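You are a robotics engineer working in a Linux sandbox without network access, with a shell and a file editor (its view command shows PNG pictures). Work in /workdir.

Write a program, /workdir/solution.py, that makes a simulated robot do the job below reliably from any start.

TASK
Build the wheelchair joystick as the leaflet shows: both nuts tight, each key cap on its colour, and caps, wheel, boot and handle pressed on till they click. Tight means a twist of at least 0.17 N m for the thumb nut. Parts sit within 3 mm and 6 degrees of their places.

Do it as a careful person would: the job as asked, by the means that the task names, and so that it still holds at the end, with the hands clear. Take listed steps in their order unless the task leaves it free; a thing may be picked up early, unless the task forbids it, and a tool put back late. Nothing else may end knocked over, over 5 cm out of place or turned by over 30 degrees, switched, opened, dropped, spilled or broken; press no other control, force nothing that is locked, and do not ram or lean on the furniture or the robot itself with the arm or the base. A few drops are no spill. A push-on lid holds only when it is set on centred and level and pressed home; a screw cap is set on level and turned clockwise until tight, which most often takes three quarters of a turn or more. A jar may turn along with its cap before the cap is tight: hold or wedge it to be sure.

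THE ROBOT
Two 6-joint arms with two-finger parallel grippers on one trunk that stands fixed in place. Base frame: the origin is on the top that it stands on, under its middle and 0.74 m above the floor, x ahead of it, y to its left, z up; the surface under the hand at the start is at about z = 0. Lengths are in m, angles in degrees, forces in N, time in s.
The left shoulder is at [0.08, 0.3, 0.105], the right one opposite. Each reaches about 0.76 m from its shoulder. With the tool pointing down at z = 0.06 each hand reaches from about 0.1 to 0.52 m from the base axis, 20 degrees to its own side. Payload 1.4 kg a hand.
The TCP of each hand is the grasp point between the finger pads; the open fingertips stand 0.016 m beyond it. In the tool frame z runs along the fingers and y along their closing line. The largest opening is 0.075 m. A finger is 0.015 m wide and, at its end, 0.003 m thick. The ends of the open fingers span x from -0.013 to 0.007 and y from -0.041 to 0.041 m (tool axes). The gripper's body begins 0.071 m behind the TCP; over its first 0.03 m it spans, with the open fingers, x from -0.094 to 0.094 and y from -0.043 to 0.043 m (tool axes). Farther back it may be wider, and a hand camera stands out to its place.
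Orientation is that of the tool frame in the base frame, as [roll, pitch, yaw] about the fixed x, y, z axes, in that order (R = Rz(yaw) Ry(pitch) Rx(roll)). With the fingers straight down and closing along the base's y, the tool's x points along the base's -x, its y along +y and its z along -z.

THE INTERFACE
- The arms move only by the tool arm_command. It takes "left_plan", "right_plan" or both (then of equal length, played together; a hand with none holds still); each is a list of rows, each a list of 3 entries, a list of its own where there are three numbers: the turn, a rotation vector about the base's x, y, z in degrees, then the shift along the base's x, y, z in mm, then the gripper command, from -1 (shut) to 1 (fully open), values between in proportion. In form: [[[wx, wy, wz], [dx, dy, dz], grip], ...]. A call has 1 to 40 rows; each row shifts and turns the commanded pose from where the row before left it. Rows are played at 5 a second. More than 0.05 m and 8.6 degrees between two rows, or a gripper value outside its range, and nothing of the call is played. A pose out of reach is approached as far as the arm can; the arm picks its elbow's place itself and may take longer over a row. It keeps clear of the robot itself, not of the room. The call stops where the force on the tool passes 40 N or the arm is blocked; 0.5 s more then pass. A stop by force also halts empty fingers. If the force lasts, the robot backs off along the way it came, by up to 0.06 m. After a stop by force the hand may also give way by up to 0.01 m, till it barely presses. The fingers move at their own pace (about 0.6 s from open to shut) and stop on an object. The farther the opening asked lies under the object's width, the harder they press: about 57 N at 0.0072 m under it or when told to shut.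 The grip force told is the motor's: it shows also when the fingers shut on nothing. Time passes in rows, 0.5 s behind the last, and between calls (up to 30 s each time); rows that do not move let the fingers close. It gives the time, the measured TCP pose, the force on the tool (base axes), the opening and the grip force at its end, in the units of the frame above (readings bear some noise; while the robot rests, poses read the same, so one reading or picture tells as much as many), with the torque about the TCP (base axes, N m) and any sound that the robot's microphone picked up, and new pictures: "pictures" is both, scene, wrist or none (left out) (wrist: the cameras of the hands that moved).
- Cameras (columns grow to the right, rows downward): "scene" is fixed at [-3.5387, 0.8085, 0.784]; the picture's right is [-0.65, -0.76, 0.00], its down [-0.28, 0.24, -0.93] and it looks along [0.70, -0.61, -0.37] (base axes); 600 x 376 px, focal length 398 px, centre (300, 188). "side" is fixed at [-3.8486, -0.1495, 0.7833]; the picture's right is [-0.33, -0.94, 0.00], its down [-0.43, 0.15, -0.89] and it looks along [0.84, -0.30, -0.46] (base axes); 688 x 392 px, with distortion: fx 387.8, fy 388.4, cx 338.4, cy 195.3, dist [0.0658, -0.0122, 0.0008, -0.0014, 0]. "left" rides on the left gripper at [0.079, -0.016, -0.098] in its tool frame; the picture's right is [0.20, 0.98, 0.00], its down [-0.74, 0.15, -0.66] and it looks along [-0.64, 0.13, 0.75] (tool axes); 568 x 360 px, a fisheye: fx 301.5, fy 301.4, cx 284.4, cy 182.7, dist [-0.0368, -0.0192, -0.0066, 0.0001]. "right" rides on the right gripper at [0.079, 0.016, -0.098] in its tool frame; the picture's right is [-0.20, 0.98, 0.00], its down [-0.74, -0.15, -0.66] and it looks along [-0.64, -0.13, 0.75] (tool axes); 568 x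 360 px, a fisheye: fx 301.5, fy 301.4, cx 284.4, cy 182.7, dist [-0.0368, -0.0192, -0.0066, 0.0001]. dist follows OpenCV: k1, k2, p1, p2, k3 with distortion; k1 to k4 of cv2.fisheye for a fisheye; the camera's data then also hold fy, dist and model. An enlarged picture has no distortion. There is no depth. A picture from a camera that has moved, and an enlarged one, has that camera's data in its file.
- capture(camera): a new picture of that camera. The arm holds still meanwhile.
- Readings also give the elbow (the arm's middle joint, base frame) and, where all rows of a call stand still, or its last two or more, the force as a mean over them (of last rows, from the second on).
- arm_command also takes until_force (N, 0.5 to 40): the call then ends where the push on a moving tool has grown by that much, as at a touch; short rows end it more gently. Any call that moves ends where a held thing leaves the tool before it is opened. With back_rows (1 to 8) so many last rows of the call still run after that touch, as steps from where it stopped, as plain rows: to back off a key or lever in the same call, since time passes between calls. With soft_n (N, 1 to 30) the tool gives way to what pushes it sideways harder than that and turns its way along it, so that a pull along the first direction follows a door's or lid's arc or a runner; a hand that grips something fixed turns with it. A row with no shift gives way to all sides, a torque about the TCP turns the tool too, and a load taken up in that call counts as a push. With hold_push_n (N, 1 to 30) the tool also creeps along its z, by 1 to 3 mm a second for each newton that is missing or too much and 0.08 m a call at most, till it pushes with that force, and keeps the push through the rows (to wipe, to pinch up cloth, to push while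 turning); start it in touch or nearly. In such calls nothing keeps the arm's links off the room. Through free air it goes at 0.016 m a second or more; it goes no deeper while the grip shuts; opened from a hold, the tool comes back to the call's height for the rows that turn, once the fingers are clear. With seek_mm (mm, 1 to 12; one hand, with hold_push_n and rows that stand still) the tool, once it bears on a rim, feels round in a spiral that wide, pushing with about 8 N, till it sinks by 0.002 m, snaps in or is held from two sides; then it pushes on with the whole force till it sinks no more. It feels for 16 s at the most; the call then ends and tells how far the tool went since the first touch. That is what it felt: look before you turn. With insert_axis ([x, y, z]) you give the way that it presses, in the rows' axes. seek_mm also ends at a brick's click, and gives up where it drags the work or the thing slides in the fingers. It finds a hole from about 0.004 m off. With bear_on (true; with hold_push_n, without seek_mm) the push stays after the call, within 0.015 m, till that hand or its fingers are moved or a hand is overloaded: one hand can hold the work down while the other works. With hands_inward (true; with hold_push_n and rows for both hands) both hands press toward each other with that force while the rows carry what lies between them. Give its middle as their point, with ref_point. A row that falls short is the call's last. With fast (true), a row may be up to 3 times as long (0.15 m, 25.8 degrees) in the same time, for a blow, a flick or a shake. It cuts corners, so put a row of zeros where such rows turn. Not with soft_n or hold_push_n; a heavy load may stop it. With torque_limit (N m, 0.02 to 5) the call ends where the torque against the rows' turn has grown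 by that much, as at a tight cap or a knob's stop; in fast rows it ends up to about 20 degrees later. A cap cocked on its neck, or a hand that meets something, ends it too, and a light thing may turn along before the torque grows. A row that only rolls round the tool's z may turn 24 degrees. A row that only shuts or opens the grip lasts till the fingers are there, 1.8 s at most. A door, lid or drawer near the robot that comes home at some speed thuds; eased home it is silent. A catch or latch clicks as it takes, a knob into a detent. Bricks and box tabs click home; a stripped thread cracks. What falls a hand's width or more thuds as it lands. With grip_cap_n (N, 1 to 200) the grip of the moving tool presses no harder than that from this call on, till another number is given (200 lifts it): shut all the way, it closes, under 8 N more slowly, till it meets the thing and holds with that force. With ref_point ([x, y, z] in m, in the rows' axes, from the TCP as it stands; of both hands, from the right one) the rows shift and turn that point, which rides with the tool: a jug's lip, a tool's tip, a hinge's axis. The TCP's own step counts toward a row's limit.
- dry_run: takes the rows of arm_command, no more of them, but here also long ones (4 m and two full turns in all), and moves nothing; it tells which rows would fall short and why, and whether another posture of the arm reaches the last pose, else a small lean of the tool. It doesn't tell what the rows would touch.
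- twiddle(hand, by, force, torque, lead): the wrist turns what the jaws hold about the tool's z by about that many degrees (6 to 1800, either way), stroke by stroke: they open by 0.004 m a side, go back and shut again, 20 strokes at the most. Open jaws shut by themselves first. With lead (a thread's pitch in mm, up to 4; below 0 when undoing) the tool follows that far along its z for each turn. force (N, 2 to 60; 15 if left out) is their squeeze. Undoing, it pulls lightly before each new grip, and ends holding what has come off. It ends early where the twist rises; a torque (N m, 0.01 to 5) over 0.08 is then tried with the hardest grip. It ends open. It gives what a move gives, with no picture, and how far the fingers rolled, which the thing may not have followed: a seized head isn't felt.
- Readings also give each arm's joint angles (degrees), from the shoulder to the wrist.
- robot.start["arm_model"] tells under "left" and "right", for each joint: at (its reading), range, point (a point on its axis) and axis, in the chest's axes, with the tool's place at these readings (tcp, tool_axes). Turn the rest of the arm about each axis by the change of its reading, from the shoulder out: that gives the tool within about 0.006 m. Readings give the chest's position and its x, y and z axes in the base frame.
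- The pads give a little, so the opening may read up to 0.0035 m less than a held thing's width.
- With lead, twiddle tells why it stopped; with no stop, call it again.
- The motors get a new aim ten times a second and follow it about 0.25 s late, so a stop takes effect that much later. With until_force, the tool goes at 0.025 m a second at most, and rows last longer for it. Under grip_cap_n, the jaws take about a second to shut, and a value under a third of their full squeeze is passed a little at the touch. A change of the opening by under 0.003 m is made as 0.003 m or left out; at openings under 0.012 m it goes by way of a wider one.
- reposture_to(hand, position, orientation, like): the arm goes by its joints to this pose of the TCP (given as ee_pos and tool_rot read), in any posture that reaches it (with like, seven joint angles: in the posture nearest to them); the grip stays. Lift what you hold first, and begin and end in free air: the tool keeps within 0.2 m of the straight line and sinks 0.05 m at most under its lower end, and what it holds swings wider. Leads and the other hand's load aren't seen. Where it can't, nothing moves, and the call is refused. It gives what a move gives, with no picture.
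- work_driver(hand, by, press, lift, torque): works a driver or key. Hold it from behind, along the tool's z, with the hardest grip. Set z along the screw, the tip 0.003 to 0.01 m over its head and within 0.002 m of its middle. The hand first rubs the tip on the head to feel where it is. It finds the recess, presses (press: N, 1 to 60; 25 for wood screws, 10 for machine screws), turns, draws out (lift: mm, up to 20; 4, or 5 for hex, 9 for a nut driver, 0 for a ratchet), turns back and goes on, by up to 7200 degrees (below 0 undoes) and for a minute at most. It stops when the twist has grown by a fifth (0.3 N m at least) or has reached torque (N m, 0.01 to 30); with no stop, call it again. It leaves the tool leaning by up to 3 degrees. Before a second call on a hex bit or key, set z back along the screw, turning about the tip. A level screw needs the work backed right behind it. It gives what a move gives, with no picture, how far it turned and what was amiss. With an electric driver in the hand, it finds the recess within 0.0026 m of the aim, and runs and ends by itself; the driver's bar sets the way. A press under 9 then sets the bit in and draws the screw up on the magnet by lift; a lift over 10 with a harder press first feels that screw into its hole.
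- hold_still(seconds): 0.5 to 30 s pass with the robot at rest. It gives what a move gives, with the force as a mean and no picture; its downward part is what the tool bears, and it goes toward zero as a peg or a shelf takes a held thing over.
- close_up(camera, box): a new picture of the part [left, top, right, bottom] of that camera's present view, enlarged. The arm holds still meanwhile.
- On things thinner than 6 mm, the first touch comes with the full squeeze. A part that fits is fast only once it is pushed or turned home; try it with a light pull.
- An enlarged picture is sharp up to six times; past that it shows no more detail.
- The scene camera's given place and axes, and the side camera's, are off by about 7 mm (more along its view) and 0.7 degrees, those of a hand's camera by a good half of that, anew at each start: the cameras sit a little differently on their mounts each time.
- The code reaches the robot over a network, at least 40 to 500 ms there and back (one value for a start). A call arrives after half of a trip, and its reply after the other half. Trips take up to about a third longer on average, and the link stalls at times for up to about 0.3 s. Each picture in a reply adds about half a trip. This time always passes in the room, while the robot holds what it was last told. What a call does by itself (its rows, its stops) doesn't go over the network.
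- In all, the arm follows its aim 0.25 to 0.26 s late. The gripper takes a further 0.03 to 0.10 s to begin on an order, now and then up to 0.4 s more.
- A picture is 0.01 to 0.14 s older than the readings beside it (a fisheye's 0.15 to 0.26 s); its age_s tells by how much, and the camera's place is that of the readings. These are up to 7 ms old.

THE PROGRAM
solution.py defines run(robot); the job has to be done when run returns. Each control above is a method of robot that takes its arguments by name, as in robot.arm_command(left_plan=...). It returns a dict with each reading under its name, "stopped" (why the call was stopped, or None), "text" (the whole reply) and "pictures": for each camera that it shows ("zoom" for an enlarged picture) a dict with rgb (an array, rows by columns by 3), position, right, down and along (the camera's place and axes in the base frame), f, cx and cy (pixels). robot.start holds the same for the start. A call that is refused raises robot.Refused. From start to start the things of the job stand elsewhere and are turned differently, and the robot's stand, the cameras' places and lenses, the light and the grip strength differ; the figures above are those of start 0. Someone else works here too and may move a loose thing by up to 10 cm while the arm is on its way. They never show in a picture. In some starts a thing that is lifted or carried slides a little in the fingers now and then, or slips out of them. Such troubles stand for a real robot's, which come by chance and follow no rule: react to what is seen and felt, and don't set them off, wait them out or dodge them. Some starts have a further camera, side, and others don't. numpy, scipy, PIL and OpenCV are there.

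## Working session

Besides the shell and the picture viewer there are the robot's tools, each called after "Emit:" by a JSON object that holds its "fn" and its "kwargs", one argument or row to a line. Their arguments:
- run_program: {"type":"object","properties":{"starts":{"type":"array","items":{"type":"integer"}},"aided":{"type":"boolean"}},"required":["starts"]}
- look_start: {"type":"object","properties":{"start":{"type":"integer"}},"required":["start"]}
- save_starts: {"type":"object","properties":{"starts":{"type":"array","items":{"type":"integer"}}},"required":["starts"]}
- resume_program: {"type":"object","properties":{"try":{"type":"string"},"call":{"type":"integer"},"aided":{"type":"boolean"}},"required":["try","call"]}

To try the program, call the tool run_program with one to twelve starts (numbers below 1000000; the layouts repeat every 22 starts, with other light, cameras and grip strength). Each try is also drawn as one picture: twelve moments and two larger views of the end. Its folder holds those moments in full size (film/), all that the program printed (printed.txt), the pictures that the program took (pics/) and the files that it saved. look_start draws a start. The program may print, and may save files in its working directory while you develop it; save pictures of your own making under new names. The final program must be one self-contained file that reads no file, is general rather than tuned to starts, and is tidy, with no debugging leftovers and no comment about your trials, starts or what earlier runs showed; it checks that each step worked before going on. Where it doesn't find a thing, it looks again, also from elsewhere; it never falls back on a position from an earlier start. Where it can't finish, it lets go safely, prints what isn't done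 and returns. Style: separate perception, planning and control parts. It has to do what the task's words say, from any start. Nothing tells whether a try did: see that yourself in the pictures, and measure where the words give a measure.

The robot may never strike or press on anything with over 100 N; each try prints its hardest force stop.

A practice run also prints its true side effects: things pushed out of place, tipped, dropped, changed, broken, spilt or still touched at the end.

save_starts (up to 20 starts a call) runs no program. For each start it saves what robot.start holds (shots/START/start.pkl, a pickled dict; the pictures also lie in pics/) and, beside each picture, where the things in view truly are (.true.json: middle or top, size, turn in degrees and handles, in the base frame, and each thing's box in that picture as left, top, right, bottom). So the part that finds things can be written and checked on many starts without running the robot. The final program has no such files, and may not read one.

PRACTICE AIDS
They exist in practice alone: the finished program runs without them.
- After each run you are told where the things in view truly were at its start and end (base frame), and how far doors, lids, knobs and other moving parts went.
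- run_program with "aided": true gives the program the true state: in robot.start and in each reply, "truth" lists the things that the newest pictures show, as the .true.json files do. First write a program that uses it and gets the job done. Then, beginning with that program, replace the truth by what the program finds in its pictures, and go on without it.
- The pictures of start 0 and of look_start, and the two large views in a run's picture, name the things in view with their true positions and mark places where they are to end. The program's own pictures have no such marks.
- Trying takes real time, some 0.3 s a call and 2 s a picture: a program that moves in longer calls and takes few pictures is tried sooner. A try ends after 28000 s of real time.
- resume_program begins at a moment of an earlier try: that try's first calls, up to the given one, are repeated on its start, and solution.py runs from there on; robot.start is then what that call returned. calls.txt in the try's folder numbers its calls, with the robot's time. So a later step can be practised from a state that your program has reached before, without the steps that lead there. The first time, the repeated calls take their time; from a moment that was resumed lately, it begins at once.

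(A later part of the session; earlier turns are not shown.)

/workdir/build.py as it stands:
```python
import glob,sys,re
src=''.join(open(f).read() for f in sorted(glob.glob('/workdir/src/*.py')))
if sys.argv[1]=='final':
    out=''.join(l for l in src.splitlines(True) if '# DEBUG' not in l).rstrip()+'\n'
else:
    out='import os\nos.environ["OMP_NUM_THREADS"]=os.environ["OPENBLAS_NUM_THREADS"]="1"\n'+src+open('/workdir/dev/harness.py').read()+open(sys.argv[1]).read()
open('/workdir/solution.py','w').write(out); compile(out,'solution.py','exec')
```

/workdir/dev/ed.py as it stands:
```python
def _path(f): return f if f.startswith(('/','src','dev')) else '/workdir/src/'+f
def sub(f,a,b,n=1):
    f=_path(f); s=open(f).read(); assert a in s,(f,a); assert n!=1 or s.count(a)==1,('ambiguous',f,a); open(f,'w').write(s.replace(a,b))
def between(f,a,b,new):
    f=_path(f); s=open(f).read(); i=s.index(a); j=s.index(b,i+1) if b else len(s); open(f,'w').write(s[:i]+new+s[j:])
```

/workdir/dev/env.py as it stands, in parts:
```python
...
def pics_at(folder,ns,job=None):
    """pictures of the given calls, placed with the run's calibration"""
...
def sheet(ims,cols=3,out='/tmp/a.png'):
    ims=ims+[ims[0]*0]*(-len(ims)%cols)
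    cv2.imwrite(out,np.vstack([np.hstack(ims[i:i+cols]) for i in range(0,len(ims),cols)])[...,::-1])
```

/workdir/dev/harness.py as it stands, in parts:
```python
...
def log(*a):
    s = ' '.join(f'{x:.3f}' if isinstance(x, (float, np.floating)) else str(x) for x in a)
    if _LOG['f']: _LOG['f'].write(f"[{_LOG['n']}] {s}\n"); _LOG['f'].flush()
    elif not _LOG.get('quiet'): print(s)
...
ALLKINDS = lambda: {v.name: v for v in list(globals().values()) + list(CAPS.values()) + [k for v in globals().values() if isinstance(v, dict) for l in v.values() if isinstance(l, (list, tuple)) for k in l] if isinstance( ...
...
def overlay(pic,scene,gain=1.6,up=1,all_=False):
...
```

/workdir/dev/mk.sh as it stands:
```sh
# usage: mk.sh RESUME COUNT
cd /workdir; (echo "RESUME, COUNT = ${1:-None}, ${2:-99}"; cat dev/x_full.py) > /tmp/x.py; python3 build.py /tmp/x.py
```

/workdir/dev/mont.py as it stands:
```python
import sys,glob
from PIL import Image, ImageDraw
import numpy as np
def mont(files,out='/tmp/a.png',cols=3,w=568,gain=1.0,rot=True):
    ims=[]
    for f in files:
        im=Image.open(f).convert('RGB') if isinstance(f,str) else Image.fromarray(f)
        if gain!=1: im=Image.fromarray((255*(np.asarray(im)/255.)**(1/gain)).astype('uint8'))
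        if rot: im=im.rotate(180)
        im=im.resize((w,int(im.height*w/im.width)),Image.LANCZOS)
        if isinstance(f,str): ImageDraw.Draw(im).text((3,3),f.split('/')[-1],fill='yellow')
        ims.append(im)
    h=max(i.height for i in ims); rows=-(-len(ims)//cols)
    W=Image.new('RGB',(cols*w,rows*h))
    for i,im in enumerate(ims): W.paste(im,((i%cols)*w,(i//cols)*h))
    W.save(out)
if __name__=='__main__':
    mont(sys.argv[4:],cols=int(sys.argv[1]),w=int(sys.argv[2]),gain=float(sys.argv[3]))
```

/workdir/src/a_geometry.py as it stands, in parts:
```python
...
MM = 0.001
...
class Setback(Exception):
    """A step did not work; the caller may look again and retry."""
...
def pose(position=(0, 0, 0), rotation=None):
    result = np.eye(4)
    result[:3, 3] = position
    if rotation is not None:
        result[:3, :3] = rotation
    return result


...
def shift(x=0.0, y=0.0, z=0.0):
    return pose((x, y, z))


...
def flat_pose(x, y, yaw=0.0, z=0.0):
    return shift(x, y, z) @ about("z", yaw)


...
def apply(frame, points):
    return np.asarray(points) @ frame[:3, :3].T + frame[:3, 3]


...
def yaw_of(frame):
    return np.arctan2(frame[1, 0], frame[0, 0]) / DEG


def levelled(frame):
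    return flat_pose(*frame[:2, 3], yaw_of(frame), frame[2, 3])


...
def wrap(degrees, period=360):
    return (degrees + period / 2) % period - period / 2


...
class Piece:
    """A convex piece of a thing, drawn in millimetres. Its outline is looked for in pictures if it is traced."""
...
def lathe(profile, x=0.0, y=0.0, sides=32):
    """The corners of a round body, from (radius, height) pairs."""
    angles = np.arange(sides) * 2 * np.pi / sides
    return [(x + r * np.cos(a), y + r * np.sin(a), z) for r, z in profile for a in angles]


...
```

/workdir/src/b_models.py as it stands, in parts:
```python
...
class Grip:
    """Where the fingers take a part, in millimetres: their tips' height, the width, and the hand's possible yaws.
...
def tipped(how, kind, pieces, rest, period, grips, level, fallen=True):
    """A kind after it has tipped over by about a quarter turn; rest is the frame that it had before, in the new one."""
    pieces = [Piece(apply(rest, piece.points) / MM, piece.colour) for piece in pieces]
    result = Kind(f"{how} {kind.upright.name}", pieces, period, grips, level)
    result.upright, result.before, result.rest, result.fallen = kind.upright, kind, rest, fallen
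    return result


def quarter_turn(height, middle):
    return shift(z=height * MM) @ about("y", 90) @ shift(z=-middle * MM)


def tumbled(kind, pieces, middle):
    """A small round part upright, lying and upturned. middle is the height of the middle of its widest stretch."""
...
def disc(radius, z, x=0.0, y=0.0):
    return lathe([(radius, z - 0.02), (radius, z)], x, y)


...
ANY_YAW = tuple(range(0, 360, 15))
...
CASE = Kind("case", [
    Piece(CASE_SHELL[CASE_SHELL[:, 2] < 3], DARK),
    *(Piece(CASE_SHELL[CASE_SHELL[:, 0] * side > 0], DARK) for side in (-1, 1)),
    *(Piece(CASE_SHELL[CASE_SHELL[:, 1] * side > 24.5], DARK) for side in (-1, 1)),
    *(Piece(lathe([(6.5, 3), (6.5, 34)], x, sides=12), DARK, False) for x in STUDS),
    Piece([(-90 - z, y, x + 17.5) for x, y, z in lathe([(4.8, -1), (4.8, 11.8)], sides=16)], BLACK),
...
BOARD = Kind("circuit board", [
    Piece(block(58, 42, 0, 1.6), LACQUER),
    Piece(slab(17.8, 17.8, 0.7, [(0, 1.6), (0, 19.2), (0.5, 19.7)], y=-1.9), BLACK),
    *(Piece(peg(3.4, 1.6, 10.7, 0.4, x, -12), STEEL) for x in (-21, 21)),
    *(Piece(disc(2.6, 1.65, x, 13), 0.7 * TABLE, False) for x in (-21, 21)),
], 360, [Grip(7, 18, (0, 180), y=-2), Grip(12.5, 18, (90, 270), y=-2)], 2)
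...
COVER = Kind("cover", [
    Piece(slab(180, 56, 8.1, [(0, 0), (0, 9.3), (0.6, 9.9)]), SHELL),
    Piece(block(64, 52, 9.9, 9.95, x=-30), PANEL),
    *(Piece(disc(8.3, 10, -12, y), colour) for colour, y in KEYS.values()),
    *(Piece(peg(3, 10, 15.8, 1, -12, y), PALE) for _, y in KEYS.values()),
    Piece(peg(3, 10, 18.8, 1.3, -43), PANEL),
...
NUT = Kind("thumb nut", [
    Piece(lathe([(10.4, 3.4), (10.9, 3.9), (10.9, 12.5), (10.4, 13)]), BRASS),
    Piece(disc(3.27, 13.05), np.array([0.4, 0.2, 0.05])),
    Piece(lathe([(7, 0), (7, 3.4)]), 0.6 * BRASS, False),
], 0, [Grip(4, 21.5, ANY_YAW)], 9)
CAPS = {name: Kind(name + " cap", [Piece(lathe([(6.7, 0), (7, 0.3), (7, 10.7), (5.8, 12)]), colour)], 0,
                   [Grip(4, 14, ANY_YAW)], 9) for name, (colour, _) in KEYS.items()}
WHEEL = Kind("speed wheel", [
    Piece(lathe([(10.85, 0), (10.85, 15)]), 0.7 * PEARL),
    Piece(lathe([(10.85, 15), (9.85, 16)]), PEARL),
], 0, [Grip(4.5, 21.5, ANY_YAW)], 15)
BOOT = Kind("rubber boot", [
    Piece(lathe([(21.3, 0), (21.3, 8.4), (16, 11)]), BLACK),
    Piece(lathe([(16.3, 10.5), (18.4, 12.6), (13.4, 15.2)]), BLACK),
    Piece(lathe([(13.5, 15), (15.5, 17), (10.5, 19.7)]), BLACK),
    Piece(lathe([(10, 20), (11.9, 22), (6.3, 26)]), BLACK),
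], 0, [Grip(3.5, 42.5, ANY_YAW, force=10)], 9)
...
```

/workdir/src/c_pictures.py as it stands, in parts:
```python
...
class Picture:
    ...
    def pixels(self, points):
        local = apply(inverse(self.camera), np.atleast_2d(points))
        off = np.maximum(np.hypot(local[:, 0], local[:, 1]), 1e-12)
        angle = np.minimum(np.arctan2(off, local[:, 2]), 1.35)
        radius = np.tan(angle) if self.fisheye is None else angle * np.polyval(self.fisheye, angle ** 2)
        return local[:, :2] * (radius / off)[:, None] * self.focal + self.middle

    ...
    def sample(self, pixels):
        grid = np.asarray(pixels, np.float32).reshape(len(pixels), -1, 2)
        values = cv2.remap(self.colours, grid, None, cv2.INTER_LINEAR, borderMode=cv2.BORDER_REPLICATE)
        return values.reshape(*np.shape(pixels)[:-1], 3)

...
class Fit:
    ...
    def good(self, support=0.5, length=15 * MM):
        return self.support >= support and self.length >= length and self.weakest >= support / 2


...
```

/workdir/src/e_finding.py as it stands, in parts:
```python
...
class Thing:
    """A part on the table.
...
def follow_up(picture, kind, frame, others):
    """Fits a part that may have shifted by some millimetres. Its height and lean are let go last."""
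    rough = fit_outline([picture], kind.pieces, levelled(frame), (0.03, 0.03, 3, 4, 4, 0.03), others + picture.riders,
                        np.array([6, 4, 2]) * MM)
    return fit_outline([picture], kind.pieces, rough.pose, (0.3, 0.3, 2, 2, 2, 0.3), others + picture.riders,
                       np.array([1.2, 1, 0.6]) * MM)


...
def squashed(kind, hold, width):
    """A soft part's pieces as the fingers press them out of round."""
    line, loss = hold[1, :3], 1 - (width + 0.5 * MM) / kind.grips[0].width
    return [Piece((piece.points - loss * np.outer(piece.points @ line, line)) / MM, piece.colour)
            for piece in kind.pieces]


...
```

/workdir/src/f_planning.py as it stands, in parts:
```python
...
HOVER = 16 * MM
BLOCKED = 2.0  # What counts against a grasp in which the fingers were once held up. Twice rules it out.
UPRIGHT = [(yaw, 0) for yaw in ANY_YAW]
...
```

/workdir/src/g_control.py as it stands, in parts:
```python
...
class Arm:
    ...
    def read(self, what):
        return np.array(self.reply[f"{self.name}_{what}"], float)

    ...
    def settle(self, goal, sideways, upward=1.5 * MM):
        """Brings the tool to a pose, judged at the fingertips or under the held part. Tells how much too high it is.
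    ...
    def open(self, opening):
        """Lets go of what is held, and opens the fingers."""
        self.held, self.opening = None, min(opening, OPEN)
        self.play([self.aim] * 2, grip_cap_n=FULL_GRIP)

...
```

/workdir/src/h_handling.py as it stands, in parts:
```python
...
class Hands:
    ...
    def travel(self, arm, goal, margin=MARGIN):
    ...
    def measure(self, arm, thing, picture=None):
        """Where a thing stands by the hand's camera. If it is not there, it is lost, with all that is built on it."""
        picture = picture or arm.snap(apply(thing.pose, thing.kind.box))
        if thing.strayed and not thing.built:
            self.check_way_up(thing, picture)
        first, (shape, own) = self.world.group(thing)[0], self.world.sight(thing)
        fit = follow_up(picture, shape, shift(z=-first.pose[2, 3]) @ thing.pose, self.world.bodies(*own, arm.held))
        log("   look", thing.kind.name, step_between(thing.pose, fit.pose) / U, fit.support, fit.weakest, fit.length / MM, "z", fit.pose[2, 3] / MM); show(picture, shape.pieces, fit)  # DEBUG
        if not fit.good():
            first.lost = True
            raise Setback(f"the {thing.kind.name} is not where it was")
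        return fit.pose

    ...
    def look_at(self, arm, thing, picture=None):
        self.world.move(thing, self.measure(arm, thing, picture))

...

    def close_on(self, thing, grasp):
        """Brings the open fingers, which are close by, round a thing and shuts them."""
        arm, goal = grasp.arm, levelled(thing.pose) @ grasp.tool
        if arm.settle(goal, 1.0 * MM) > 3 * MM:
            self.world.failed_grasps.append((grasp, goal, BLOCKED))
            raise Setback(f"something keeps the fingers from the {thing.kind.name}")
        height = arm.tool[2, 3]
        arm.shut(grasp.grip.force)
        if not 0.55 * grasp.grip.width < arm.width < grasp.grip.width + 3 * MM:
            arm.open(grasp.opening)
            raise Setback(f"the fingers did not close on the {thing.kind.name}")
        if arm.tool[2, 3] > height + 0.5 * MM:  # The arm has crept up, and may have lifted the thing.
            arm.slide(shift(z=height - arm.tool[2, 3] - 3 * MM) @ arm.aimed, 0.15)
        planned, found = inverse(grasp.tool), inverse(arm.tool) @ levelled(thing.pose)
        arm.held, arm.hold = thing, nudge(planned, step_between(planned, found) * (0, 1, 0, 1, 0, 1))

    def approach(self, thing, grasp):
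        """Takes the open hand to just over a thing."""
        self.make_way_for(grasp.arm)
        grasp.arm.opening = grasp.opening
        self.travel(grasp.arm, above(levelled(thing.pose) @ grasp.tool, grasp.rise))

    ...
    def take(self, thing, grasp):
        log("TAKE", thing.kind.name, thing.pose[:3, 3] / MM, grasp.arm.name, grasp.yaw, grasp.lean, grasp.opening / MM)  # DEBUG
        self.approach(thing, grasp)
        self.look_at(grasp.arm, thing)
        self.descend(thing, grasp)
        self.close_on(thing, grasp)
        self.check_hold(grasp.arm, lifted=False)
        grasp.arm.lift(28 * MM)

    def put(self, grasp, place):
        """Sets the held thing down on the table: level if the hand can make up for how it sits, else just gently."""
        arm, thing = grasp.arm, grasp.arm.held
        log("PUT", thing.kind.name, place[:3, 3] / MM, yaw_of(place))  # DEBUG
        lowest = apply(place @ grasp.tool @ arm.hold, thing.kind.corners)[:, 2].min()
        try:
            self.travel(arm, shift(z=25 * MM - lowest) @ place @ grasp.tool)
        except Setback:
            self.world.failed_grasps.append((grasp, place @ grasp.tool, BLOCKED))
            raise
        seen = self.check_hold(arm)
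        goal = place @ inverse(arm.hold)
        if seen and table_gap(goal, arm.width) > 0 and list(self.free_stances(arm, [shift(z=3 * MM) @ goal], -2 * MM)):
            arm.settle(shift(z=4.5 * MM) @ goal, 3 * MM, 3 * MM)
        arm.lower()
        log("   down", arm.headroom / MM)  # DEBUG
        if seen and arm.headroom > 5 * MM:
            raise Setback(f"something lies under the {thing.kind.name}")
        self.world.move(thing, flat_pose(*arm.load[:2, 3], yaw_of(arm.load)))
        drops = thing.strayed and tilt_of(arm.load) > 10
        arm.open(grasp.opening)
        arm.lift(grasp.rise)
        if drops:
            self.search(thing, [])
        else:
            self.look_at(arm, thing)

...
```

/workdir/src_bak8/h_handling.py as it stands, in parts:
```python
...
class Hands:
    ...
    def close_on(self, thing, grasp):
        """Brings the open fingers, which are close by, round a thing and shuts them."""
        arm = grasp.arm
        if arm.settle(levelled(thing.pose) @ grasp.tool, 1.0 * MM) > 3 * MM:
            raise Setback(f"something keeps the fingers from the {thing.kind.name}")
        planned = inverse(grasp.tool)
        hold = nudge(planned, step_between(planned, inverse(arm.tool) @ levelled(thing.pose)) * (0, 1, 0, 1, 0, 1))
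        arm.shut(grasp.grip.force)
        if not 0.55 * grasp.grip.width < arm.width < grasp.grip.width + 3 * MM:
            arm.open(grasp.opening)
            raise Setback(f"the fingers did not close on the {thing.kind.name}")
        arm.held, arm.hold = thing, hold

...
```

View /tmp/a.png

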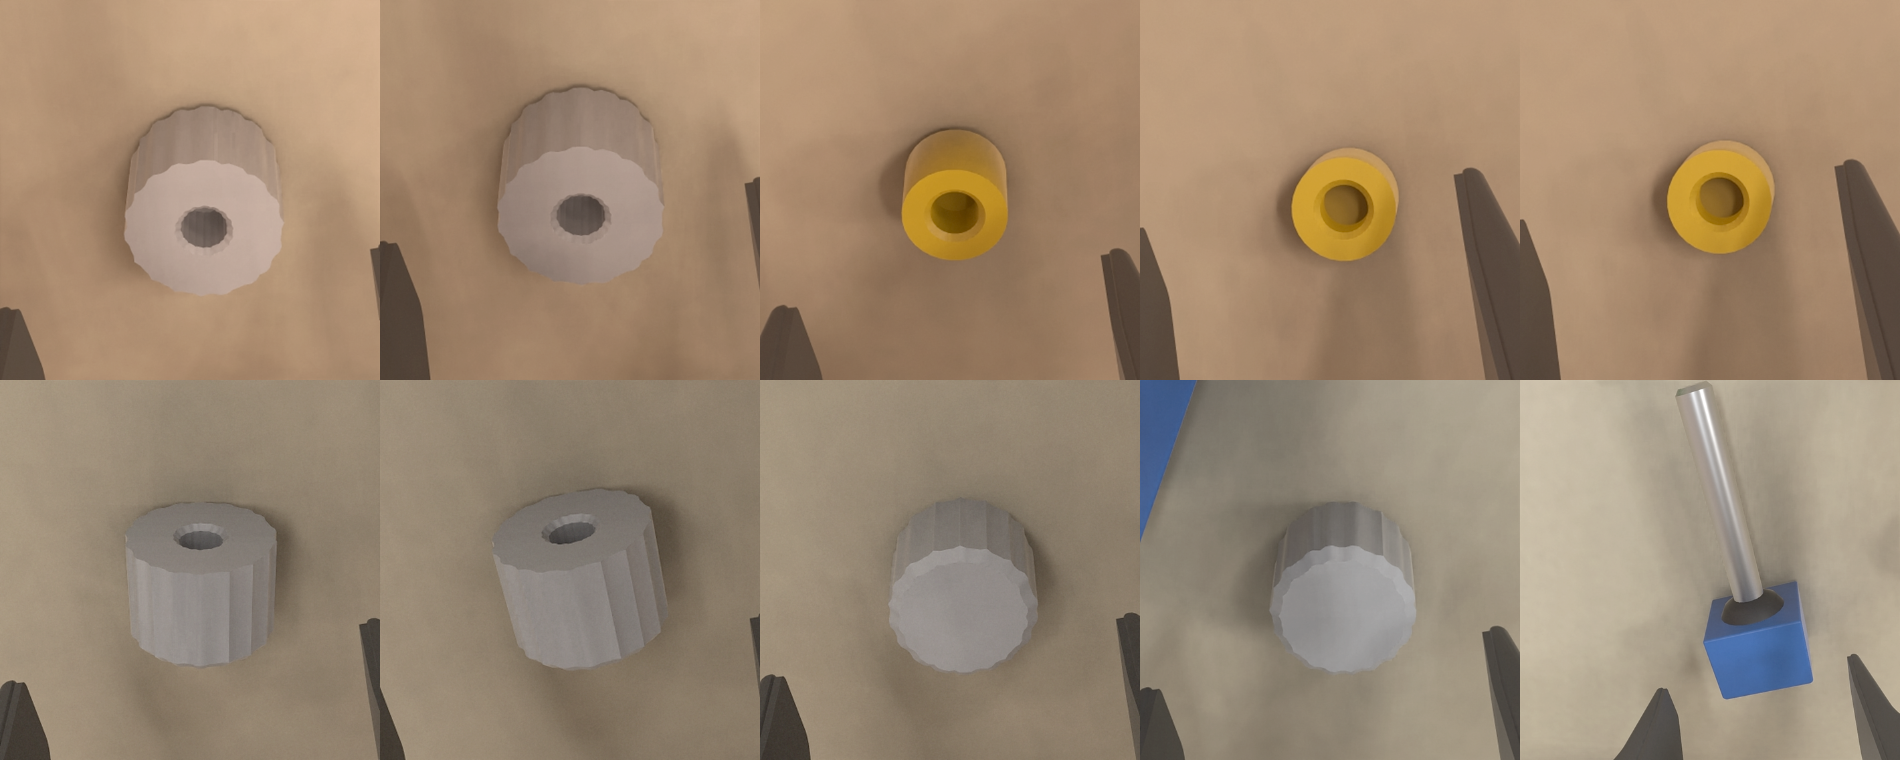

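```bash
cd /workdir && cat > /tmp/e.py <<'EOF'
exec(open('/workdir/dev/ed.py').read())
between('b_models.py','def tumbled(','def disc(','''def tumbled(kind, pieces, middle, marks=()):
    """A small round part upright, lying and upturned. middle is the height of the middle of its widest stretch.

    The marks tell one end from the other while it lies.
    """
    radius, height, width = kind.high[0] / MM, kind.high[2] / MM, kind.grips[0].width / MM
    lying = tipped("lying", kind, [*pieces, *marks], quarter_turn(radius, middle), 360,
                   [Grip(0.37 * radius, width, (0, 180))], radius)
    upturned = tipped("upturned", lying, lying.pieces[:len(pieces)], quarter_turn(height - middle, radius), 0,
                      [Grip(3, width, ANY_YAW)], kind.level / MM)
    return [kind, lying, upturned]


''')
between('b_models.py','RESTING = {','    NUT: tumbled','''PUSH_ONS = (WHEEL, *CAPS.values())
RESTING = {
    **{kind: [kind] for kind in (CASE, BOARD, COVER, BOOT)},
    **{kind: tumbled(kind, kind.pieces, kind.high[2] / MM / 2, [Piece(disc(4.1, 0), 0.65 * kind.pieces[0].colour)])
       for kind in PUSH_ONS},
''')
between('e_finding.py','def other_way_up(','def squashed(','''def shows_socket(picture, kind, frame):
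    """Whether the middle of a standing part's top is clearly darker than the rest of it."""
    rings = (apply(frame, np.array(lathe([(radius, kind.high[2] / MM)])) * MM) for radius in (2.2, 5))
    middle, rim = (np.median(picture.sample(picture.pixels(ring))[:, 0]) for ring in rings)
    log("   socket", kind.name, middle / rim)  # DEBUG
    return middle < 0.88 * rim


def other_way_up(picture, thing, others):
    """The part as it rests, if a close picture shows that to be clearly another way than was thought."""
    ways = RESTING[thing.kind.upright]
    if len(ways) == 1:
        return None
    rated = []
    for kind in ways:
        for yaw in range(0, 360, 20 if kind.period == 360 else 360):
            fit = follow_up(picture, kind, flat_pose(*thing.pose[:2, 3], yaw_of(thing.pose) + yaw), others)
            belied = kind.upright in PUSH_ONS and not kind.period and shows_socket(picture, kind, fit.pose) != kind.fallen
            same = kind is thing.kind and (not kind.period or abs(wrap(yaw)) < 50)
            if fit.good() and not belied:
                rated.append((fit.merit + 4 * MM * same, None if same else Thing(kind, fit.pose)))
    log("   way up", [(t and t.kind.name, t and round(yaw_of(t.pose)), round(m / MM)) for m, t in sorted(rated, key=lambda e: -e[0])[:4]])  # DEBUG
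    return max(rated, key=lambda entry: entry[0], default=(0, None))[1]


''')
EOF
python3 /tmp/e.py; cat > /tmp/t24.py <<'EOF'
exec(open('/workdir/dev/env.py').read())
import re
K=ALLKINDS()
for s in sys.argv[1:]:
    F='/workdir/runs/052_start'+s; jobs=[]; last=None
    for l in open(F+'/log.txt'):
        m=re.match(r'\[(\d+)\] (TAKE|PUT) ([a-z ]+) \[([^]]*)\](.*)',l)
        if m: last=(m[3],[float(v) for v in m[4].split()])
        m=re.match(r"\[(\d+)\]\s+way up \S+ \[\('([a-z ]+)', (-?\d+)",l)
        if m and ('cap' in last[0] or 'wheel' in last[0]): jobs.append((int(m[1]),last,m[2],int(m[3])))
    P=pics_at(F,[j[0] for j in jobs])
    for n,(name,xy),best,yaw in jobs:
        p=P[n]; nm='speed wheel' if 'wheel' in name else 'key cap'
        tr=min([t for t in p.truth if t['name']==nm],key=lambda t:np.hypot(t['centre'][0]-xy[0]*MM,t['centre'][1]-xy[1]*MM))
        print(s,n,name,'TRUE tilt',tr['tilt'])
        other_way_up(p,Thing(K[name],flat_pose(xy[0]*MM,xy[1]*MM,yaw)),[])
EOF
python3 /tmp/t24.py 57 47 > /tmp/o1 & python3 /tmp/t24.py 68 54 > /tmp/o2; wait; cat /tmp/o1 /tmp/o2 | tr '\n' ' ' | sed -E 's/ (57|47|68|54) ([0-9]+) /\n\1 \2 /g; s/socket [a-z ]+//g; s/ +/ /g; s/ (speed wheel|green cap|yellow cap)'"'"'/'"'"'/g' | cut -c1-170
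```

```text
57 176 speed wheel TRUE tilt 180 0.423 0.416 way up [('upturned', -3, 40)]
57 191 speed wheel TRUE tilt 180 0.441 0.436 way up [('upturned', -8, 21)]
57 229 green cap TRUE tilt 180 0.432 0.404 way up [('lying', 148, 3), ('upturned', -16, 2), ('lying', 151, 1)]
57 252 upturned green cap TRUE tilt 180 0.464 0.439 way up [(None, None, 18)]
57 292 green cap TRUE tilt 90 0.962 1.005 way up [('lying', 25, 48), ('lying', 23, 45), ('lying', 24, 45), ('lying', 24, 45)]
57 315 lying green cap TRUE tilt 90 0.954 0.949 way up [(None, None, 47), (None, None, 47), (None, None, 45), ('lying', -155, 35)]
57 352 green cap TRUE tilt 0 1.002 0.994 way up [(None, None, 57), ('lying', 139, 21), ('lying', 149, 19), ('lying', 155, 16)]
57 368 green cap TRUE tilt 0 0.957 0.953 way up [(None, None, 54), ('lying', 128, 22), ('lying', 138, 21), ('lying', 143, 19)]
57 540 yellow cap TRUE tilt 180 0.453 0.395 way up [('upturned', -13, 32), ('lying', -170, 21), ('lying', -166, 11)]
57 563 upturned yellow cap TRUE tilt 180 0.538 0.532 way up [(None, None, 47), ('lying', 146, 3), ('lying', 5, 2), ('lying', -170, 1)]
57 586 yellow cap TRUE tilt 180 0.441 0.402 way up [('upturned', -10, 35), ('lying', -174, 30), ('lying', -179, 24), ('lying', -168, 14)]
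57 609 upturned yellow cap TRUE tilt 180 0.533 0.521 way up [(None, None, 45), ('lying', -169, 4), ('lying', 149, 3), ('lying', 130, 0)]
57 632 yellow cap TRUE tilt 180 0.440 0.377 way up [('upturned', -10, 34), ('lying', -170, 25), ('lying', -174, 18), ('lying', -166, 16)]
57 655 upturned yellow cap TRUE tilt 180 0.536 0.531 way up [(None, None, 46), ('lying', 150, 3), ('lying', 130, 2), ('lying', -167, 2)]
57 693 yellow cap TRUE tilt 90 1.002 1.012 way up [('lying', 5, 44), ('lying', 5, 44), ('lying', 5, 44), ('lying', 4, 41)]
57 716 lying yellow cap TRUE tilt 90 1.012 1.009 way up [(None, None, 53), (None, None, 52), (None, None, 51), ('lying', -173, 38)]
57 754 yellow cap TRUE tilt 0 0.992 0.998 way up [(None, None, 55), ('lying', 116, 19), ('lying', 108, 19), ('lying', 122, 16)]
57 772 yellow cap TRUE tilt 0 0.986 0.983 way up [(None, None, 55), ('lying', 117, 23), ('lying', 123, 20), ('lying', 109, 19)]
47 173 speed wheel TRUE tilt 0 1.004 0.983 way up [(None, None, 75)]
47 189 speed wheel TRUE tilt 0 0.968 0.954 way up [(None, None, 73)]
47 226 green cap TRUE tilt 88 0.952 0.993 way up [('lying', 30, 44), ('lying', 29, 44), ('lying', 29, 44), ('lying', 30, 44)]
47 249 lying green cap TRUE tilt 88 1.097 1.102 way up [(None, None, 45), (None, None, 44), (None, None, 43), ('lying', -151, 28)]
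47 287 green cap TRUE tilt 0 1.016 1.022 way up [(None, None, 56), ('lying', 112, 18), ('lying', 103, 17), ('lying', 120, 15)]
47 302 green cap TRUE tilt 0 0.990 0.978 way up [(None, None, 55), ('lying', 102, 23), ('lying', 93, 18), ('lying', 111, 12)]
47 523 yellow cap TRUE tilt 0 0.977 0.982 way up [(None, None, 55), ('lying', -105, 20), ('lying', -95, 19), ('lying', -85, 15)]
47 542 yellow cap TRUE tilt 0 1.003 1.015 way up [(None, None, 56), ('lying', -130, 21), ('lying', -137, 20), ('lying', -143, 19)]
68 168 speed wheel TRUE tilt 90 0.988 0.992 way up [('lying', -25, 51), ('lying', -25, 51), ('lying', -25, 50), ('lying', 156, 37)]
68 191 lying speed wheel TRUE tilt 90 0.997 0.990 way up [(None, None, 66), (None, None, 66), (None, None, 66), ('lying', 156, 53)]
68 208 lying speed wheel TRUE tilt 85 1.015 1.008 way up [(None, None, 47), (None, None, 47), (None, None, 46), ('lying', -162, 24)]
68 212 lying speed wheel TRUE tilt 85 1.030 1.027 way up [(None, None, 35), (None, None, 35), (None, None, 35), ('lying', -72, 7)]
68 249 speed wheel TRUE tilt 0 0.993 0.995 way up [(None, None, 65)]
68 265 speed wheel TRUE tilt 0 0.983 0.978 way up [(None, None, 89)]
68 302 green cap TRUE tilt 180 0.448 0.383 way up [('lying', 133, 2), ('upturned', -3, 0)]
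68 325 upturned green cap TRUE tilt 180 0.536 0.520 way up [(None, None, 19)]
68 364 green cap TRUE tilt 88 1.052 1.033 way up [('lying', -23, 52), ('lying', -22, 47), ('lying', -21, 44), ('lying', 158, 35)]
68 387 lying green cap TRUE tilt 88 1.035 1.046 way up [(None, None, 43), (None, None, 42), (None, None, 42), ('lying', 156, 26)]
68 424 green cap TRUE tilt 0 1.013 1.016 way up [(None, None, 56), ('lying', 121, 19), ('lying', 109, 17), ('lying', 130, 11)]
68 439 green cap TRUE tilt 0 0.989 1.005 way up [(None, None, 53), ('lying', 113, 18), ('lying', 106, 16), ('lying', 125, 14)]
68 606 yellow cap TRUE tilt 0 1.020 1.006 way up [(None, None, 52), ('lying', 178, 17), ('lying', -168, 17), ('lying', -174, 15)]
68 621 yellow cap TRUE tilt 0 1.012 0.989 way up [(None, None, 54), ('lying', -161, 18), ('lying', -175, 18), ('lying', -167, 16)]
54 153 speed wheel TRUE tilt 0 0.986 0.985 way up [(None, None, 91)]
54 168 speed wheel TRUE tilt 0 0.987 0.996 way up [(None, None, 100)]
54 199 green cap TRUE tilt 90 0.811 0.909 way up []
54 216 lying green cap TRUE tilt 90 0.997 1.001 way up [(None, None, 47), (None, None, 46), (None, None, 46), (None, None, 46)]
54 230 lying green cap TRUE tilt 90 0.994 0.970 way up [(None, None, 48), (None, None, 48), (None, None, 48), (None, None, 47)]
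54 234 lying green cap TRUE tilt 90 1.050 1.058 way up [(None, None, 44), (None, None, 44), (None, None, 43), ('lying', -35, 29)]
54 267 green cap TRUE tilt 0 1.026 1.018 way up [(None, None, 53), ('lying', 155, 14), ('lying', 167, 14), ('lying', 176, 8)]
54 282 green cap TRUE tilt 0 0.999 0.994 way up [(None, None, 53), ('lying', 148, 15), ('lying', 161, 14), ('lying', 167, 14)]
54 586 yellow cap TRUE tilt 90 0.984 1.005 way up [('lying', 60, 53), ('lying', 59, 53), ('lying', 60, 53), ('lying', -119, 22)]
54 603 lying yellow cap TRUE tilt 90 0.968 0.962 way up [(None, None, 58), (None, None, 58), (None, None, 58), ('lying', -121, 26)]
54 617 lying yellow cap TRUE tilt 90 1.052 1.057 way up [(None, None, 58), (None, None, 58), (None, None, 57), ('lying', 4, 24)]
54 621 lying yellow cap TRUE tilt 90 1.096 1.095 way up [(None, None, 44), (None, None, 44), (None, None, 44), (None, None, 36)]
54 654 yellow cap TRUE tilt 0 1.007 0.997 way up [(None, None, 53), ('lying', 122, 17), ('lying', 103, 14), ('lying', 109, 12)]
54 669 yellow cap TRUE tilt 0 0.999 0.990 way up [(None, None, 53), ('lying', 106, 17), ('lying', 117, 16), ('lying', 99, 11)] 
```

```bash
cd /workdir && cat > /tmp/e.py <<'EOF'
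exec(open('/workdir/dev/ed.py').read())
between('e_finding.py','def shows_socket(','def squashed(','''def shows_socket(picture, kind, frame):
    """Whether the middle of a standing part's top is clearly darker than the rest of it."""
    rings = (apply(frame, np.array(lathe([(radius, kind.high[2] / MM)])) * MM) for radius in (2.2, 5))
    middle, rim = (np.median(picture.sample(picture.pixels(ring))[:, 0]) for ring in rings)
    return middle < 0.72 * rim


def other_way_up(picture, thing, others):
    """The part as it rests, if a close picture shows that to be clearly another way than was thought."""
    rated = [(-np.inf, None)]
    for kind in RESTING[thing.kind.upright]:
        for yaw in range(-180, 180, 20) if kind.period == 360 else (0,):
            fit = follow_up(picture, kind, flat_pose(*thing.pose[:2, 3], yaw_of(thing.pose) + yaw), others)
            same = kind is thing.kind and abs(yaw) < 50
            merit = fit.merit + 4 * MM * same
            if kind.upright in PUSH_ONS and kind.period == 0:
                socket = shows_socket(picture, kind, fit.pose)
                merit += 30 * MM * socket if socket == kind.fallen else -np.inf
            if fit.good(0.35 if same or kind.period == 0 else 0.5):
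                rated.append((merit, None if same else Thing(kind, fit.pose)))
    log("   way up", [(t and t.kind.name, t and round(yaw_of(t.pose)), round(m / MM)) for m, t in sorted(rated, key=lambda e: -e[0])[:4] if m > -1])  # DEBUG
    return max(rated, key=lambda entry: entry[0])[1]


''')
sub('h_handling.py','if thing.strayed and not thing.built:','if thing.strayed and not thing.built and len(RESTING[thing.kind.upright]) > 1:')
EOF
python3 /tmp/e.py
python3 /tmp/t24.py 57 47 > /tmp/o1 & python3 /tmp/t24.py 68 54 > /tmp/o2; wait; cat /tmp/o1 /tmp/o2 | tr '\n' ' ' | sed -E 's/ (57|47|68|54) ([0-9]+) /\n\1 \2 /g; s/socket [a-z ]+//g; s/ +/ /g; s/ (speed wheel|green cap|yellow cap)'"'"'/'"'"'/g' | cut -c1-110 | grep -vE "(TRUE tilt 0|lying.*tilt (90|8.)|upturned.*tilt 180) way up \[\(None"; grep -E "^\[(19[0-9])\]" runs/052_start54/log.txt | grep -vE "reply|dry" | cut -c1-200
```

```text
57 176 speed wheel TRUE tilt 180 way up [('upturned', -3, 70)]
57 191 speed wheel TRUE tilt 180 way up [('upturned', -8, 51)]
57 229 green cap TRUE tilt 180 way up [('upturned', -16, 32), ('lying', 148, 3), ('lying', 151, 1)]
57 292 green cap TRUE tilt 90 way up [('lying', 25, 48), ('lying', 23, 45), ('lying', 24, 45), ('lying', 24, 4
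57 540 yellow cap TRUE tilt 180 way up [('upturned', -13, 62), ('lying', -170, 21), ('lying', -166, 11)]
57 586 yellow cap TRUE tilt 180 way up [('upturned', -10, 65), ('lying', -174, 30), ('lying', -179, 24), ('lyi
57 632 yellow cap TRUE tilt 180 way up [('upturned', -10, 64), ('lying', -170, 25), ('lying', -174, 18), ('lyi
57 693 yellow cap TRUE tilt 90 way up [('lying', 5, 44), ('lying', 5, 44), ('lying', 5, 44), ('lying', 4, 41)]
47 226 green cap TRUE tilt 88 way up [('lying', 30, 44), ('lying', 29, 44), ('lying', 29, 44), ('lying', 30, 4
68 168 speed wheel TRUE tilt 90 way up [('lying', -25, 51), ('lying', -25, 51), ('lying', -25, 50), ('lying', 
68 302 green cap TRUE tilt 180 way up [('upturned', -3, 30), ('lying', 133, 2)]
68 364 green cap TRUE tilt 88 way up [('lying', -23, 52), ('lying', -22, 47), ('lying', -21, 44), ('lying', 15
54 199 green cap TRUE tilt 90 way up []
54 586 yellow cap TRUE tilt 90 way up [('lying', 60, 53), ('lying', 59, 53), ('lying', 60, 53), ('lying', -119
[195]    review stick unit [ 0.12  0.19 -0.12  0.24  0.51 -0.94] 0.676 0.594
[195]    review lying handle [-0.1   0.17  0.6   0.28 -0.71 -0.96] 0.917 0.876
[195]    review thumb nut [-0.01 -0.01  6.52 -0.6  -0.12 -0.56] 0.985 0.959
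[195]    review yellow cap [ 0.01 -0.02 -9.85 -0.36  0.23 -1.03] 1.000 0.999
[195]    review red cap [-0.    0.01  2.39 -1.41 -0.55  0.65] 0.846 0.752
[195]    candidate green cap [ 380. -160.    0.] 0.834 0.692 140.036 -0.156
[195] FOUND green cap [ 380.72 -160.16    0.  ] -5.502
[196] TAKE green cap [ 380.72 -160.16    0.  ] right 315 0 36.000
[199]    way up -5.898 [('lying green cap', -128, 7, 0.66), ('lying green cap', 135, 2, 0.54), ('lying green cap', 53, 1, 0.52), ('lying green cap', -45, 1, 0.52)]
[199] SETBACK it is seen as the lying green cap from close by
```

```bash
cd /workdir && cat > /tmp/t23.py <<'EOF'
exec(open('/workdir/dev/env.py').read())
p=pics_at('/workdir/runs/052_start54',[199])[199]; K=RESTING[CAPS['green']]
fits=[(follow_up(p,K[1],flat_pose(.38072,-.16016,y),[]),y) for y in range(-180,180,20)]
for f,y in fits: print(y,round(yaw_of(f.pose)),f.pose[:3,3]/MM,round(f.length/MM),round(f.support,2),round(f.weakest,2))
f=max(fits,key=lambda e:e[0].merit)[0]
sheet([cv2.resize(overlay(p,[(K[1].pieces,f.pose)]),(500,500)),cv2.resize(p.rgb,(500,500))],2)
EOF
python3 /tmp/t23.py
```

```text
-180 -180 [ 380.33 -163.44    0.  ] 6 0.11 0.04
-160 -170 [ 380.37 -163.19    0.  ] 6 0.12 0.03
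-140 -133 [ 381.38 -161.06   -0.  ] 14 0.26 0.1
-120 -122 [ 381.56 -162.33    0.01] 19 0.3 0.14
-100 -109 [ 381.93 -163.64   -0.  ] 12 0.19 0.08
-80 -77 [ 381.59 -164.6     0.  ] 8 0.11 0.07
-60 -60 [ 381.48 -163.92    0.01] 9 0.12 0.03
-40 -41 [ 382.27 -162.62    0.01] 13 0.18 0.03
-20 -29 [ 381.52 -161.87    0.  ] 7 0.1 0.04
0 -1 [ 380.36 -162.6    -0.01] 7 0.13 0.05
20 23 [ 380.98 -160.55   -0.  ] 3 0.06 0.01
40 48 [ 381.2 -161.3    0. ] 12 0.22 0.07
60 57 [ 381.67 -161.95   -0.01] 13 0.24 0.09
80 83 [ 382.89 -164.57    0.  ] 8 0.15 0.06
100 98 [ 380.89 -163.04    0.  ] 7 0.13 0.05
120 121 [ 383.13 -167.04   -0.  ] 6 0.11 0.08
140 139 [ 381.26 -161.71    0.02] 12 0.23 0.03
160 152 [ 381.43 -161.94   -0.  ] 7 0.13 0.06
```

View /tmp/a.png

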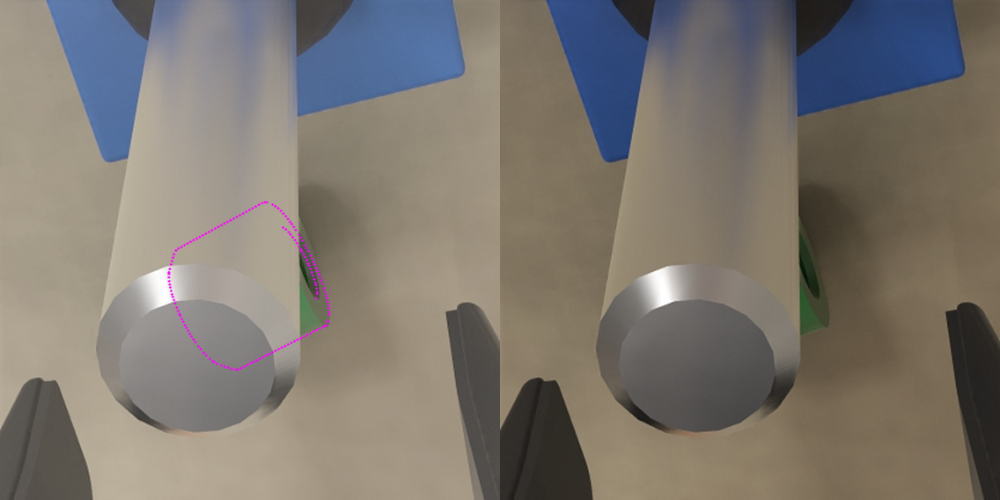

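```bash
cd /workdir && cat > /tmp/e.py <<'EOF'
exec(open('/workdir/dev/ed.py').read())
sub('h_handling.py','''        self.approach(thing, grasp)
        self.look_at(grasp.arm, thing)
''','''        self.approach(thing, grasp)
        with self.blaming(grasp, levelled(thing.pose)):
            self.look_at(grasp.arm, thing)
''')
sub('h_handling.py','''        try:
            self.travel(arm, shift(z=25 * MM - lowest) @ place @ grasp.tool)
        except Setback:
            self.world.failed_grasps.append((grasp, place @ grasp.tool, BLOCKED))
            raise
''','''        with self.blaming(grasp, place):
            self.travel(arm, shift(z=25 * MM - lowest) @ place @ grasp.tool)
''')
sub('h_handling.py','''    def close_on(self, thing, grasp):
''','''    @contextlib.contextmanager
    def blaming(self, grasp, place):
        """Counts a setback against a grasp at a place, so that the next try is made another way."""
        try:
            yield
        except Setback:
            self.world.failed_grasps.append((grasp, place @ grasp.tool, BLOCKED))
            raise

    def close_on(self, thing, grasp):
''')
sub('h_handling.py','''        arm, goal = grasp.arm, levelled(thing.pose) @ grasp.tool
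        if arm.settle(goal, 1.0 * MM) > 3 * MM:
            self.world.failed_grasps.append((grasp, goal, BLOCKED))
            raise Setback(f"something keeps the fingers from the {thing.kind.name}")
''','''        arm = grasp.arm
        with self.blaming(grasp, levelled(thing.pose)):
            if arm.settle(levelled(thing.pose) @ grasp.tool, 1.0 * MM) > 3 * MM:
                raise Setback(f"something keeps the fingers from the {thing.kind.name}")
''')
sub('f_planning.py','# What counts against a grasp in which the fingers were once held up. Twice rules it out.','# What counts against a grasp that has failed once. Twice rules it out.')
EOF
python3 /tmp/e.py; cat dev/simall.sh; cat dev/sim.py | head -70
```

```text
cd /workdir; (timeout 570 python3 dev/sim.py 0 1 2 3 4 5 6 7 8 9 > /tmp/s1.txt 2>&1 & timeout 570 python3 dev/sim.py 10 11 12 13 14 15 16 17 18 19 > /tmp/s2.txt 2>&1; wait); cat /tmp/s1.txt /tmp/s2.txt
exec(open('/workdir/dev/env.py').read())
_LOG['quiet']=True
class Sim(Job):
    def set(s,arm,tool): arm.aim=arm.linkage.tool(reach(arm,tool,0.0))
    def travel(s,arm,goal,margin=MARGIN):
        path=next(iter(routes(s.world,arm,goal,margin)),None)
        if path is None: raise Setback('no way '+arm.name)
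        arm.aim=arm.linkage.tool(path[-1]); arm.parked=False
    def take(s,thing,grasp):
        a=grasp.arm; s.approach(thing,grasp); s.set(a,levelled(thing.pose)@grasp.tool); a.held,a.hold,a.opening=thing,inverse(grasp.tool),0; a.lift(0.028)
        s.out.append(f"{thing.kind.name.split()[0 if 'cap' in thing.kind.name else -1]}:{a.name[0]}{grasp.lean}{"~"*bool(grasp.grip.roll)}"+(f"!{c:.1f}" if (c:=grasp_cost(s.world,thing,grasp,thing.pose))>3 else ''))
    def put(s,grasp,place):
        a=grasp.arm; s.travel(a,shift(z=0.025)@place@inverse(a.hold)); s.set(a,place@inverse(a.hold)); t=a.held; a.held=None; s.world.move(t,place); a.opening=grasp.opening; a.lift(grasp.rise)
        b,r,y=polar(s.right,place); s.out[-1]+=f">({b:.0f},{r:.2f})"
    def do(s,step):
        if step.kind.long: s.right.opening=OPEN; s.make_way_for(s.right); s.come_beside(step, inverse(step.kind.grips[0].tool(0)) @ shift(z=-8 * MM))
        t=s.fetch(step); a=s.right; seat=s.world.part(step.host).pose@step.seat
        s.come_beside(step,a.hold)
        for h in (step.clear+0.005,0):
            if reach(a,seat@shift(z=h)@inverse(a.hold),0.0) is None: raise Setback('seat unreachable')
        s.set(a,seat@inverse(a.hold)); t.pose,t.built,a.held=seat,True,None; a.opening=step.kind.grips[0].width+0.01; a.lift(step.kind.high[2]-step.kind.grips[0].tips[2]+0.014)
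        if s.out[-1].endswith(':r0'): s.out.pop()
class SimArm(Arm):
    told=property(lambda s:s.aim); width=property(lambda s:s.opening if not s.held else s.held.kind.grips[0].width)
    def can_follow(s,path): return True
    def follow(s,path,pace=1,rest=3): s.aim=s.linkage.tool(path[-1]); s.parked=False
def simulate(job,name):
    job.__class__=Sim; job.out=[]; t0=time.time()
    for a in job.arms: a.__class__=SimArm
    try:
        for step in STEPS: job.place_case(); job.do(step)
        res='ok'
    except Setback as e: res='FAIL '+str(e)
    b,r,y=polar(job.right,job.world.part(CASE).pose)
    print(name,res,f'{time.time()-t0:.0f}s bench({b:.0f},{r:.2f},{y:.0f})',' '.join(job.out),flush=True)
    return res
if __name__=='__main__':
    for s in map(int,sys.argv[1:]): simulate(survey_state(s),s)
```

```bash
cd /workdir && rm -rf src_bak13 && cp -r src src_bak13 && sh dev/mk.sh && sh dev/simall.sh 2>&1 | cut -c1-230
```

```text
0 ok 32s bench(-51,0.29,0) case:r0>(-51,0.29) nut:r-37!3.1>(16,0.30) handle:r0~>(16,0.30) handle:r-33>(16,0.30)
1 ok 34s bench(-45,0.28,0) case:r0>(-45,0.28) board:l40>(76,0.30) cover:l0>(76,0.32) handle:l0~>(48,0.30) handle:r-33>(48,0.30)
2 ok 41s bench(-51,0.30,10) case:r0>(-51,0.30) board:r-15>(-12,0.32) unit:l0>(80,0.36) handle:r0~>(0,0.30) handle:r-27>(0,0.30)
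3 ok 27s bench(-33,0.30,0) case:r0>(-33,0.30) cover:l0>(72,0.30) handle:r0>(-68,0.30) handle:r-33>(-68,0.30)
4 ok 17s bench(33,0.27,10) case:r0>(33,0.27) handle:r-33>(-60,0.30)
5 ok 102s bench(33,0.27,0) case:r0>(33,0.27) board:r0>(-16,0.30) unit:r47>(-16,0.30) cover:l0>(72,0.30) handle:r0>(-48,0.30) wheel:r0>(52,0.30) nut:r-37!3.2>(-16,0.30) nut:r12>(-16,0.30) handle:r0>(-48,0.30) handle:r-27>(-48,0.30)
6 ok 21s bench(-48,0.31,10) case:r0>(-48,0.31) board:r0>(52,0.28) handle:r-33~>(20,0.30)
7 ok 23s bench(-42,0.30,10) case:r0>(-42,0.30) boot:r32>(-12,0.30) handle:r-33>(4,0.30)
8 ok 34s bench(-15,0.30,0) case:r0>(-15,0.30) board:r0>(36,0.30) cover:l0>(44,0.30) handle:r0>(-56,0.30) handle:r-33>(-56,0.30)
9 ok 35s bench(-45,0.30,0) case:r0>(-45,0.30) board:r0>(28,0.30) nut:r12>(0,0.30) handle:r0~>(-12,0.30) handle:r-33>(-12,0.30)
10 ok 31s bench(-21,0.29,0) case:r0>(-21,0.29) board:r40>(32,0.28) nut:r32>(28,0.30) handle:r0>(8,0.30) handle:r-33>(8,0.30)
11 ok 43s bench(-54,0.29,0) case:r0>(-54,0.29) board:r-15>(72,0.32) handle:r0>(16,0.30) handle:r-27>(16,0.30)
12 ok 56s bench(-3,0.29,0) case:r22>(-3,0.29) board:l0>(52,0.32) unit:l-27>(76,0.32) cover:l0>(48,0.36) nut:l0>(64,0.30) yellow:l0>(56,0.30) boot:l0>(56,0.30) handle:r-27>(32,0.30)
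13 ok 21s bench(-27,0.29,0) case:r0>(-27,0.29) cover:l0>(64,0.34) handle:r-33>(28,0.30)
14 ok 29s bench(-30,0.28,10) case:r0>(-30,0.28) board:l0>(56,0.30) unit:l0>(60,0.30) cover:l0>(60,0.32) handle:r0>(-4,0.30) handle:r-27>(-4,0.30)
15 ok 44s bench(-27,0.29,10) case:r0>(-27,0.29) board:l0>(60,0.32) cover:l0>(72,0.34) green:l0>(68,0.30) wheel:r-27>(76,0.30) boot:l0>(60,0.30) handle:r0>(16,0.30) handle:r-27>(16,0.30)
16 ok 17s bench(-18,0.30,-10) case:r0>(-18,0.30) board:l0>(72,0.34) handle:r-27~>(44,0.30)
17 ok 30s bench(-27,0.30,-20) case:r0>(-27,0.30) board:r0>(-56,0.30) yellow:r40>(-4,0.30) handle:r0>(-52,0.30) handle:r-33>(-52,0.30)
18 ok 32s bench(-12,0.29,0) case:r47!4.0>(-12,0.29) board:l0>(68,0.32) unit:l0>(68,0.30) cover:l0>(64,0.32) handle:r-33~>(76,0.30)
19 ok 26s bench(-18,0.29,0) case:r0>(-18,0.29) board:r0>(-40,0.30) nut:r32>(4,0.30) handle:r-33>(-40,0.30)
```

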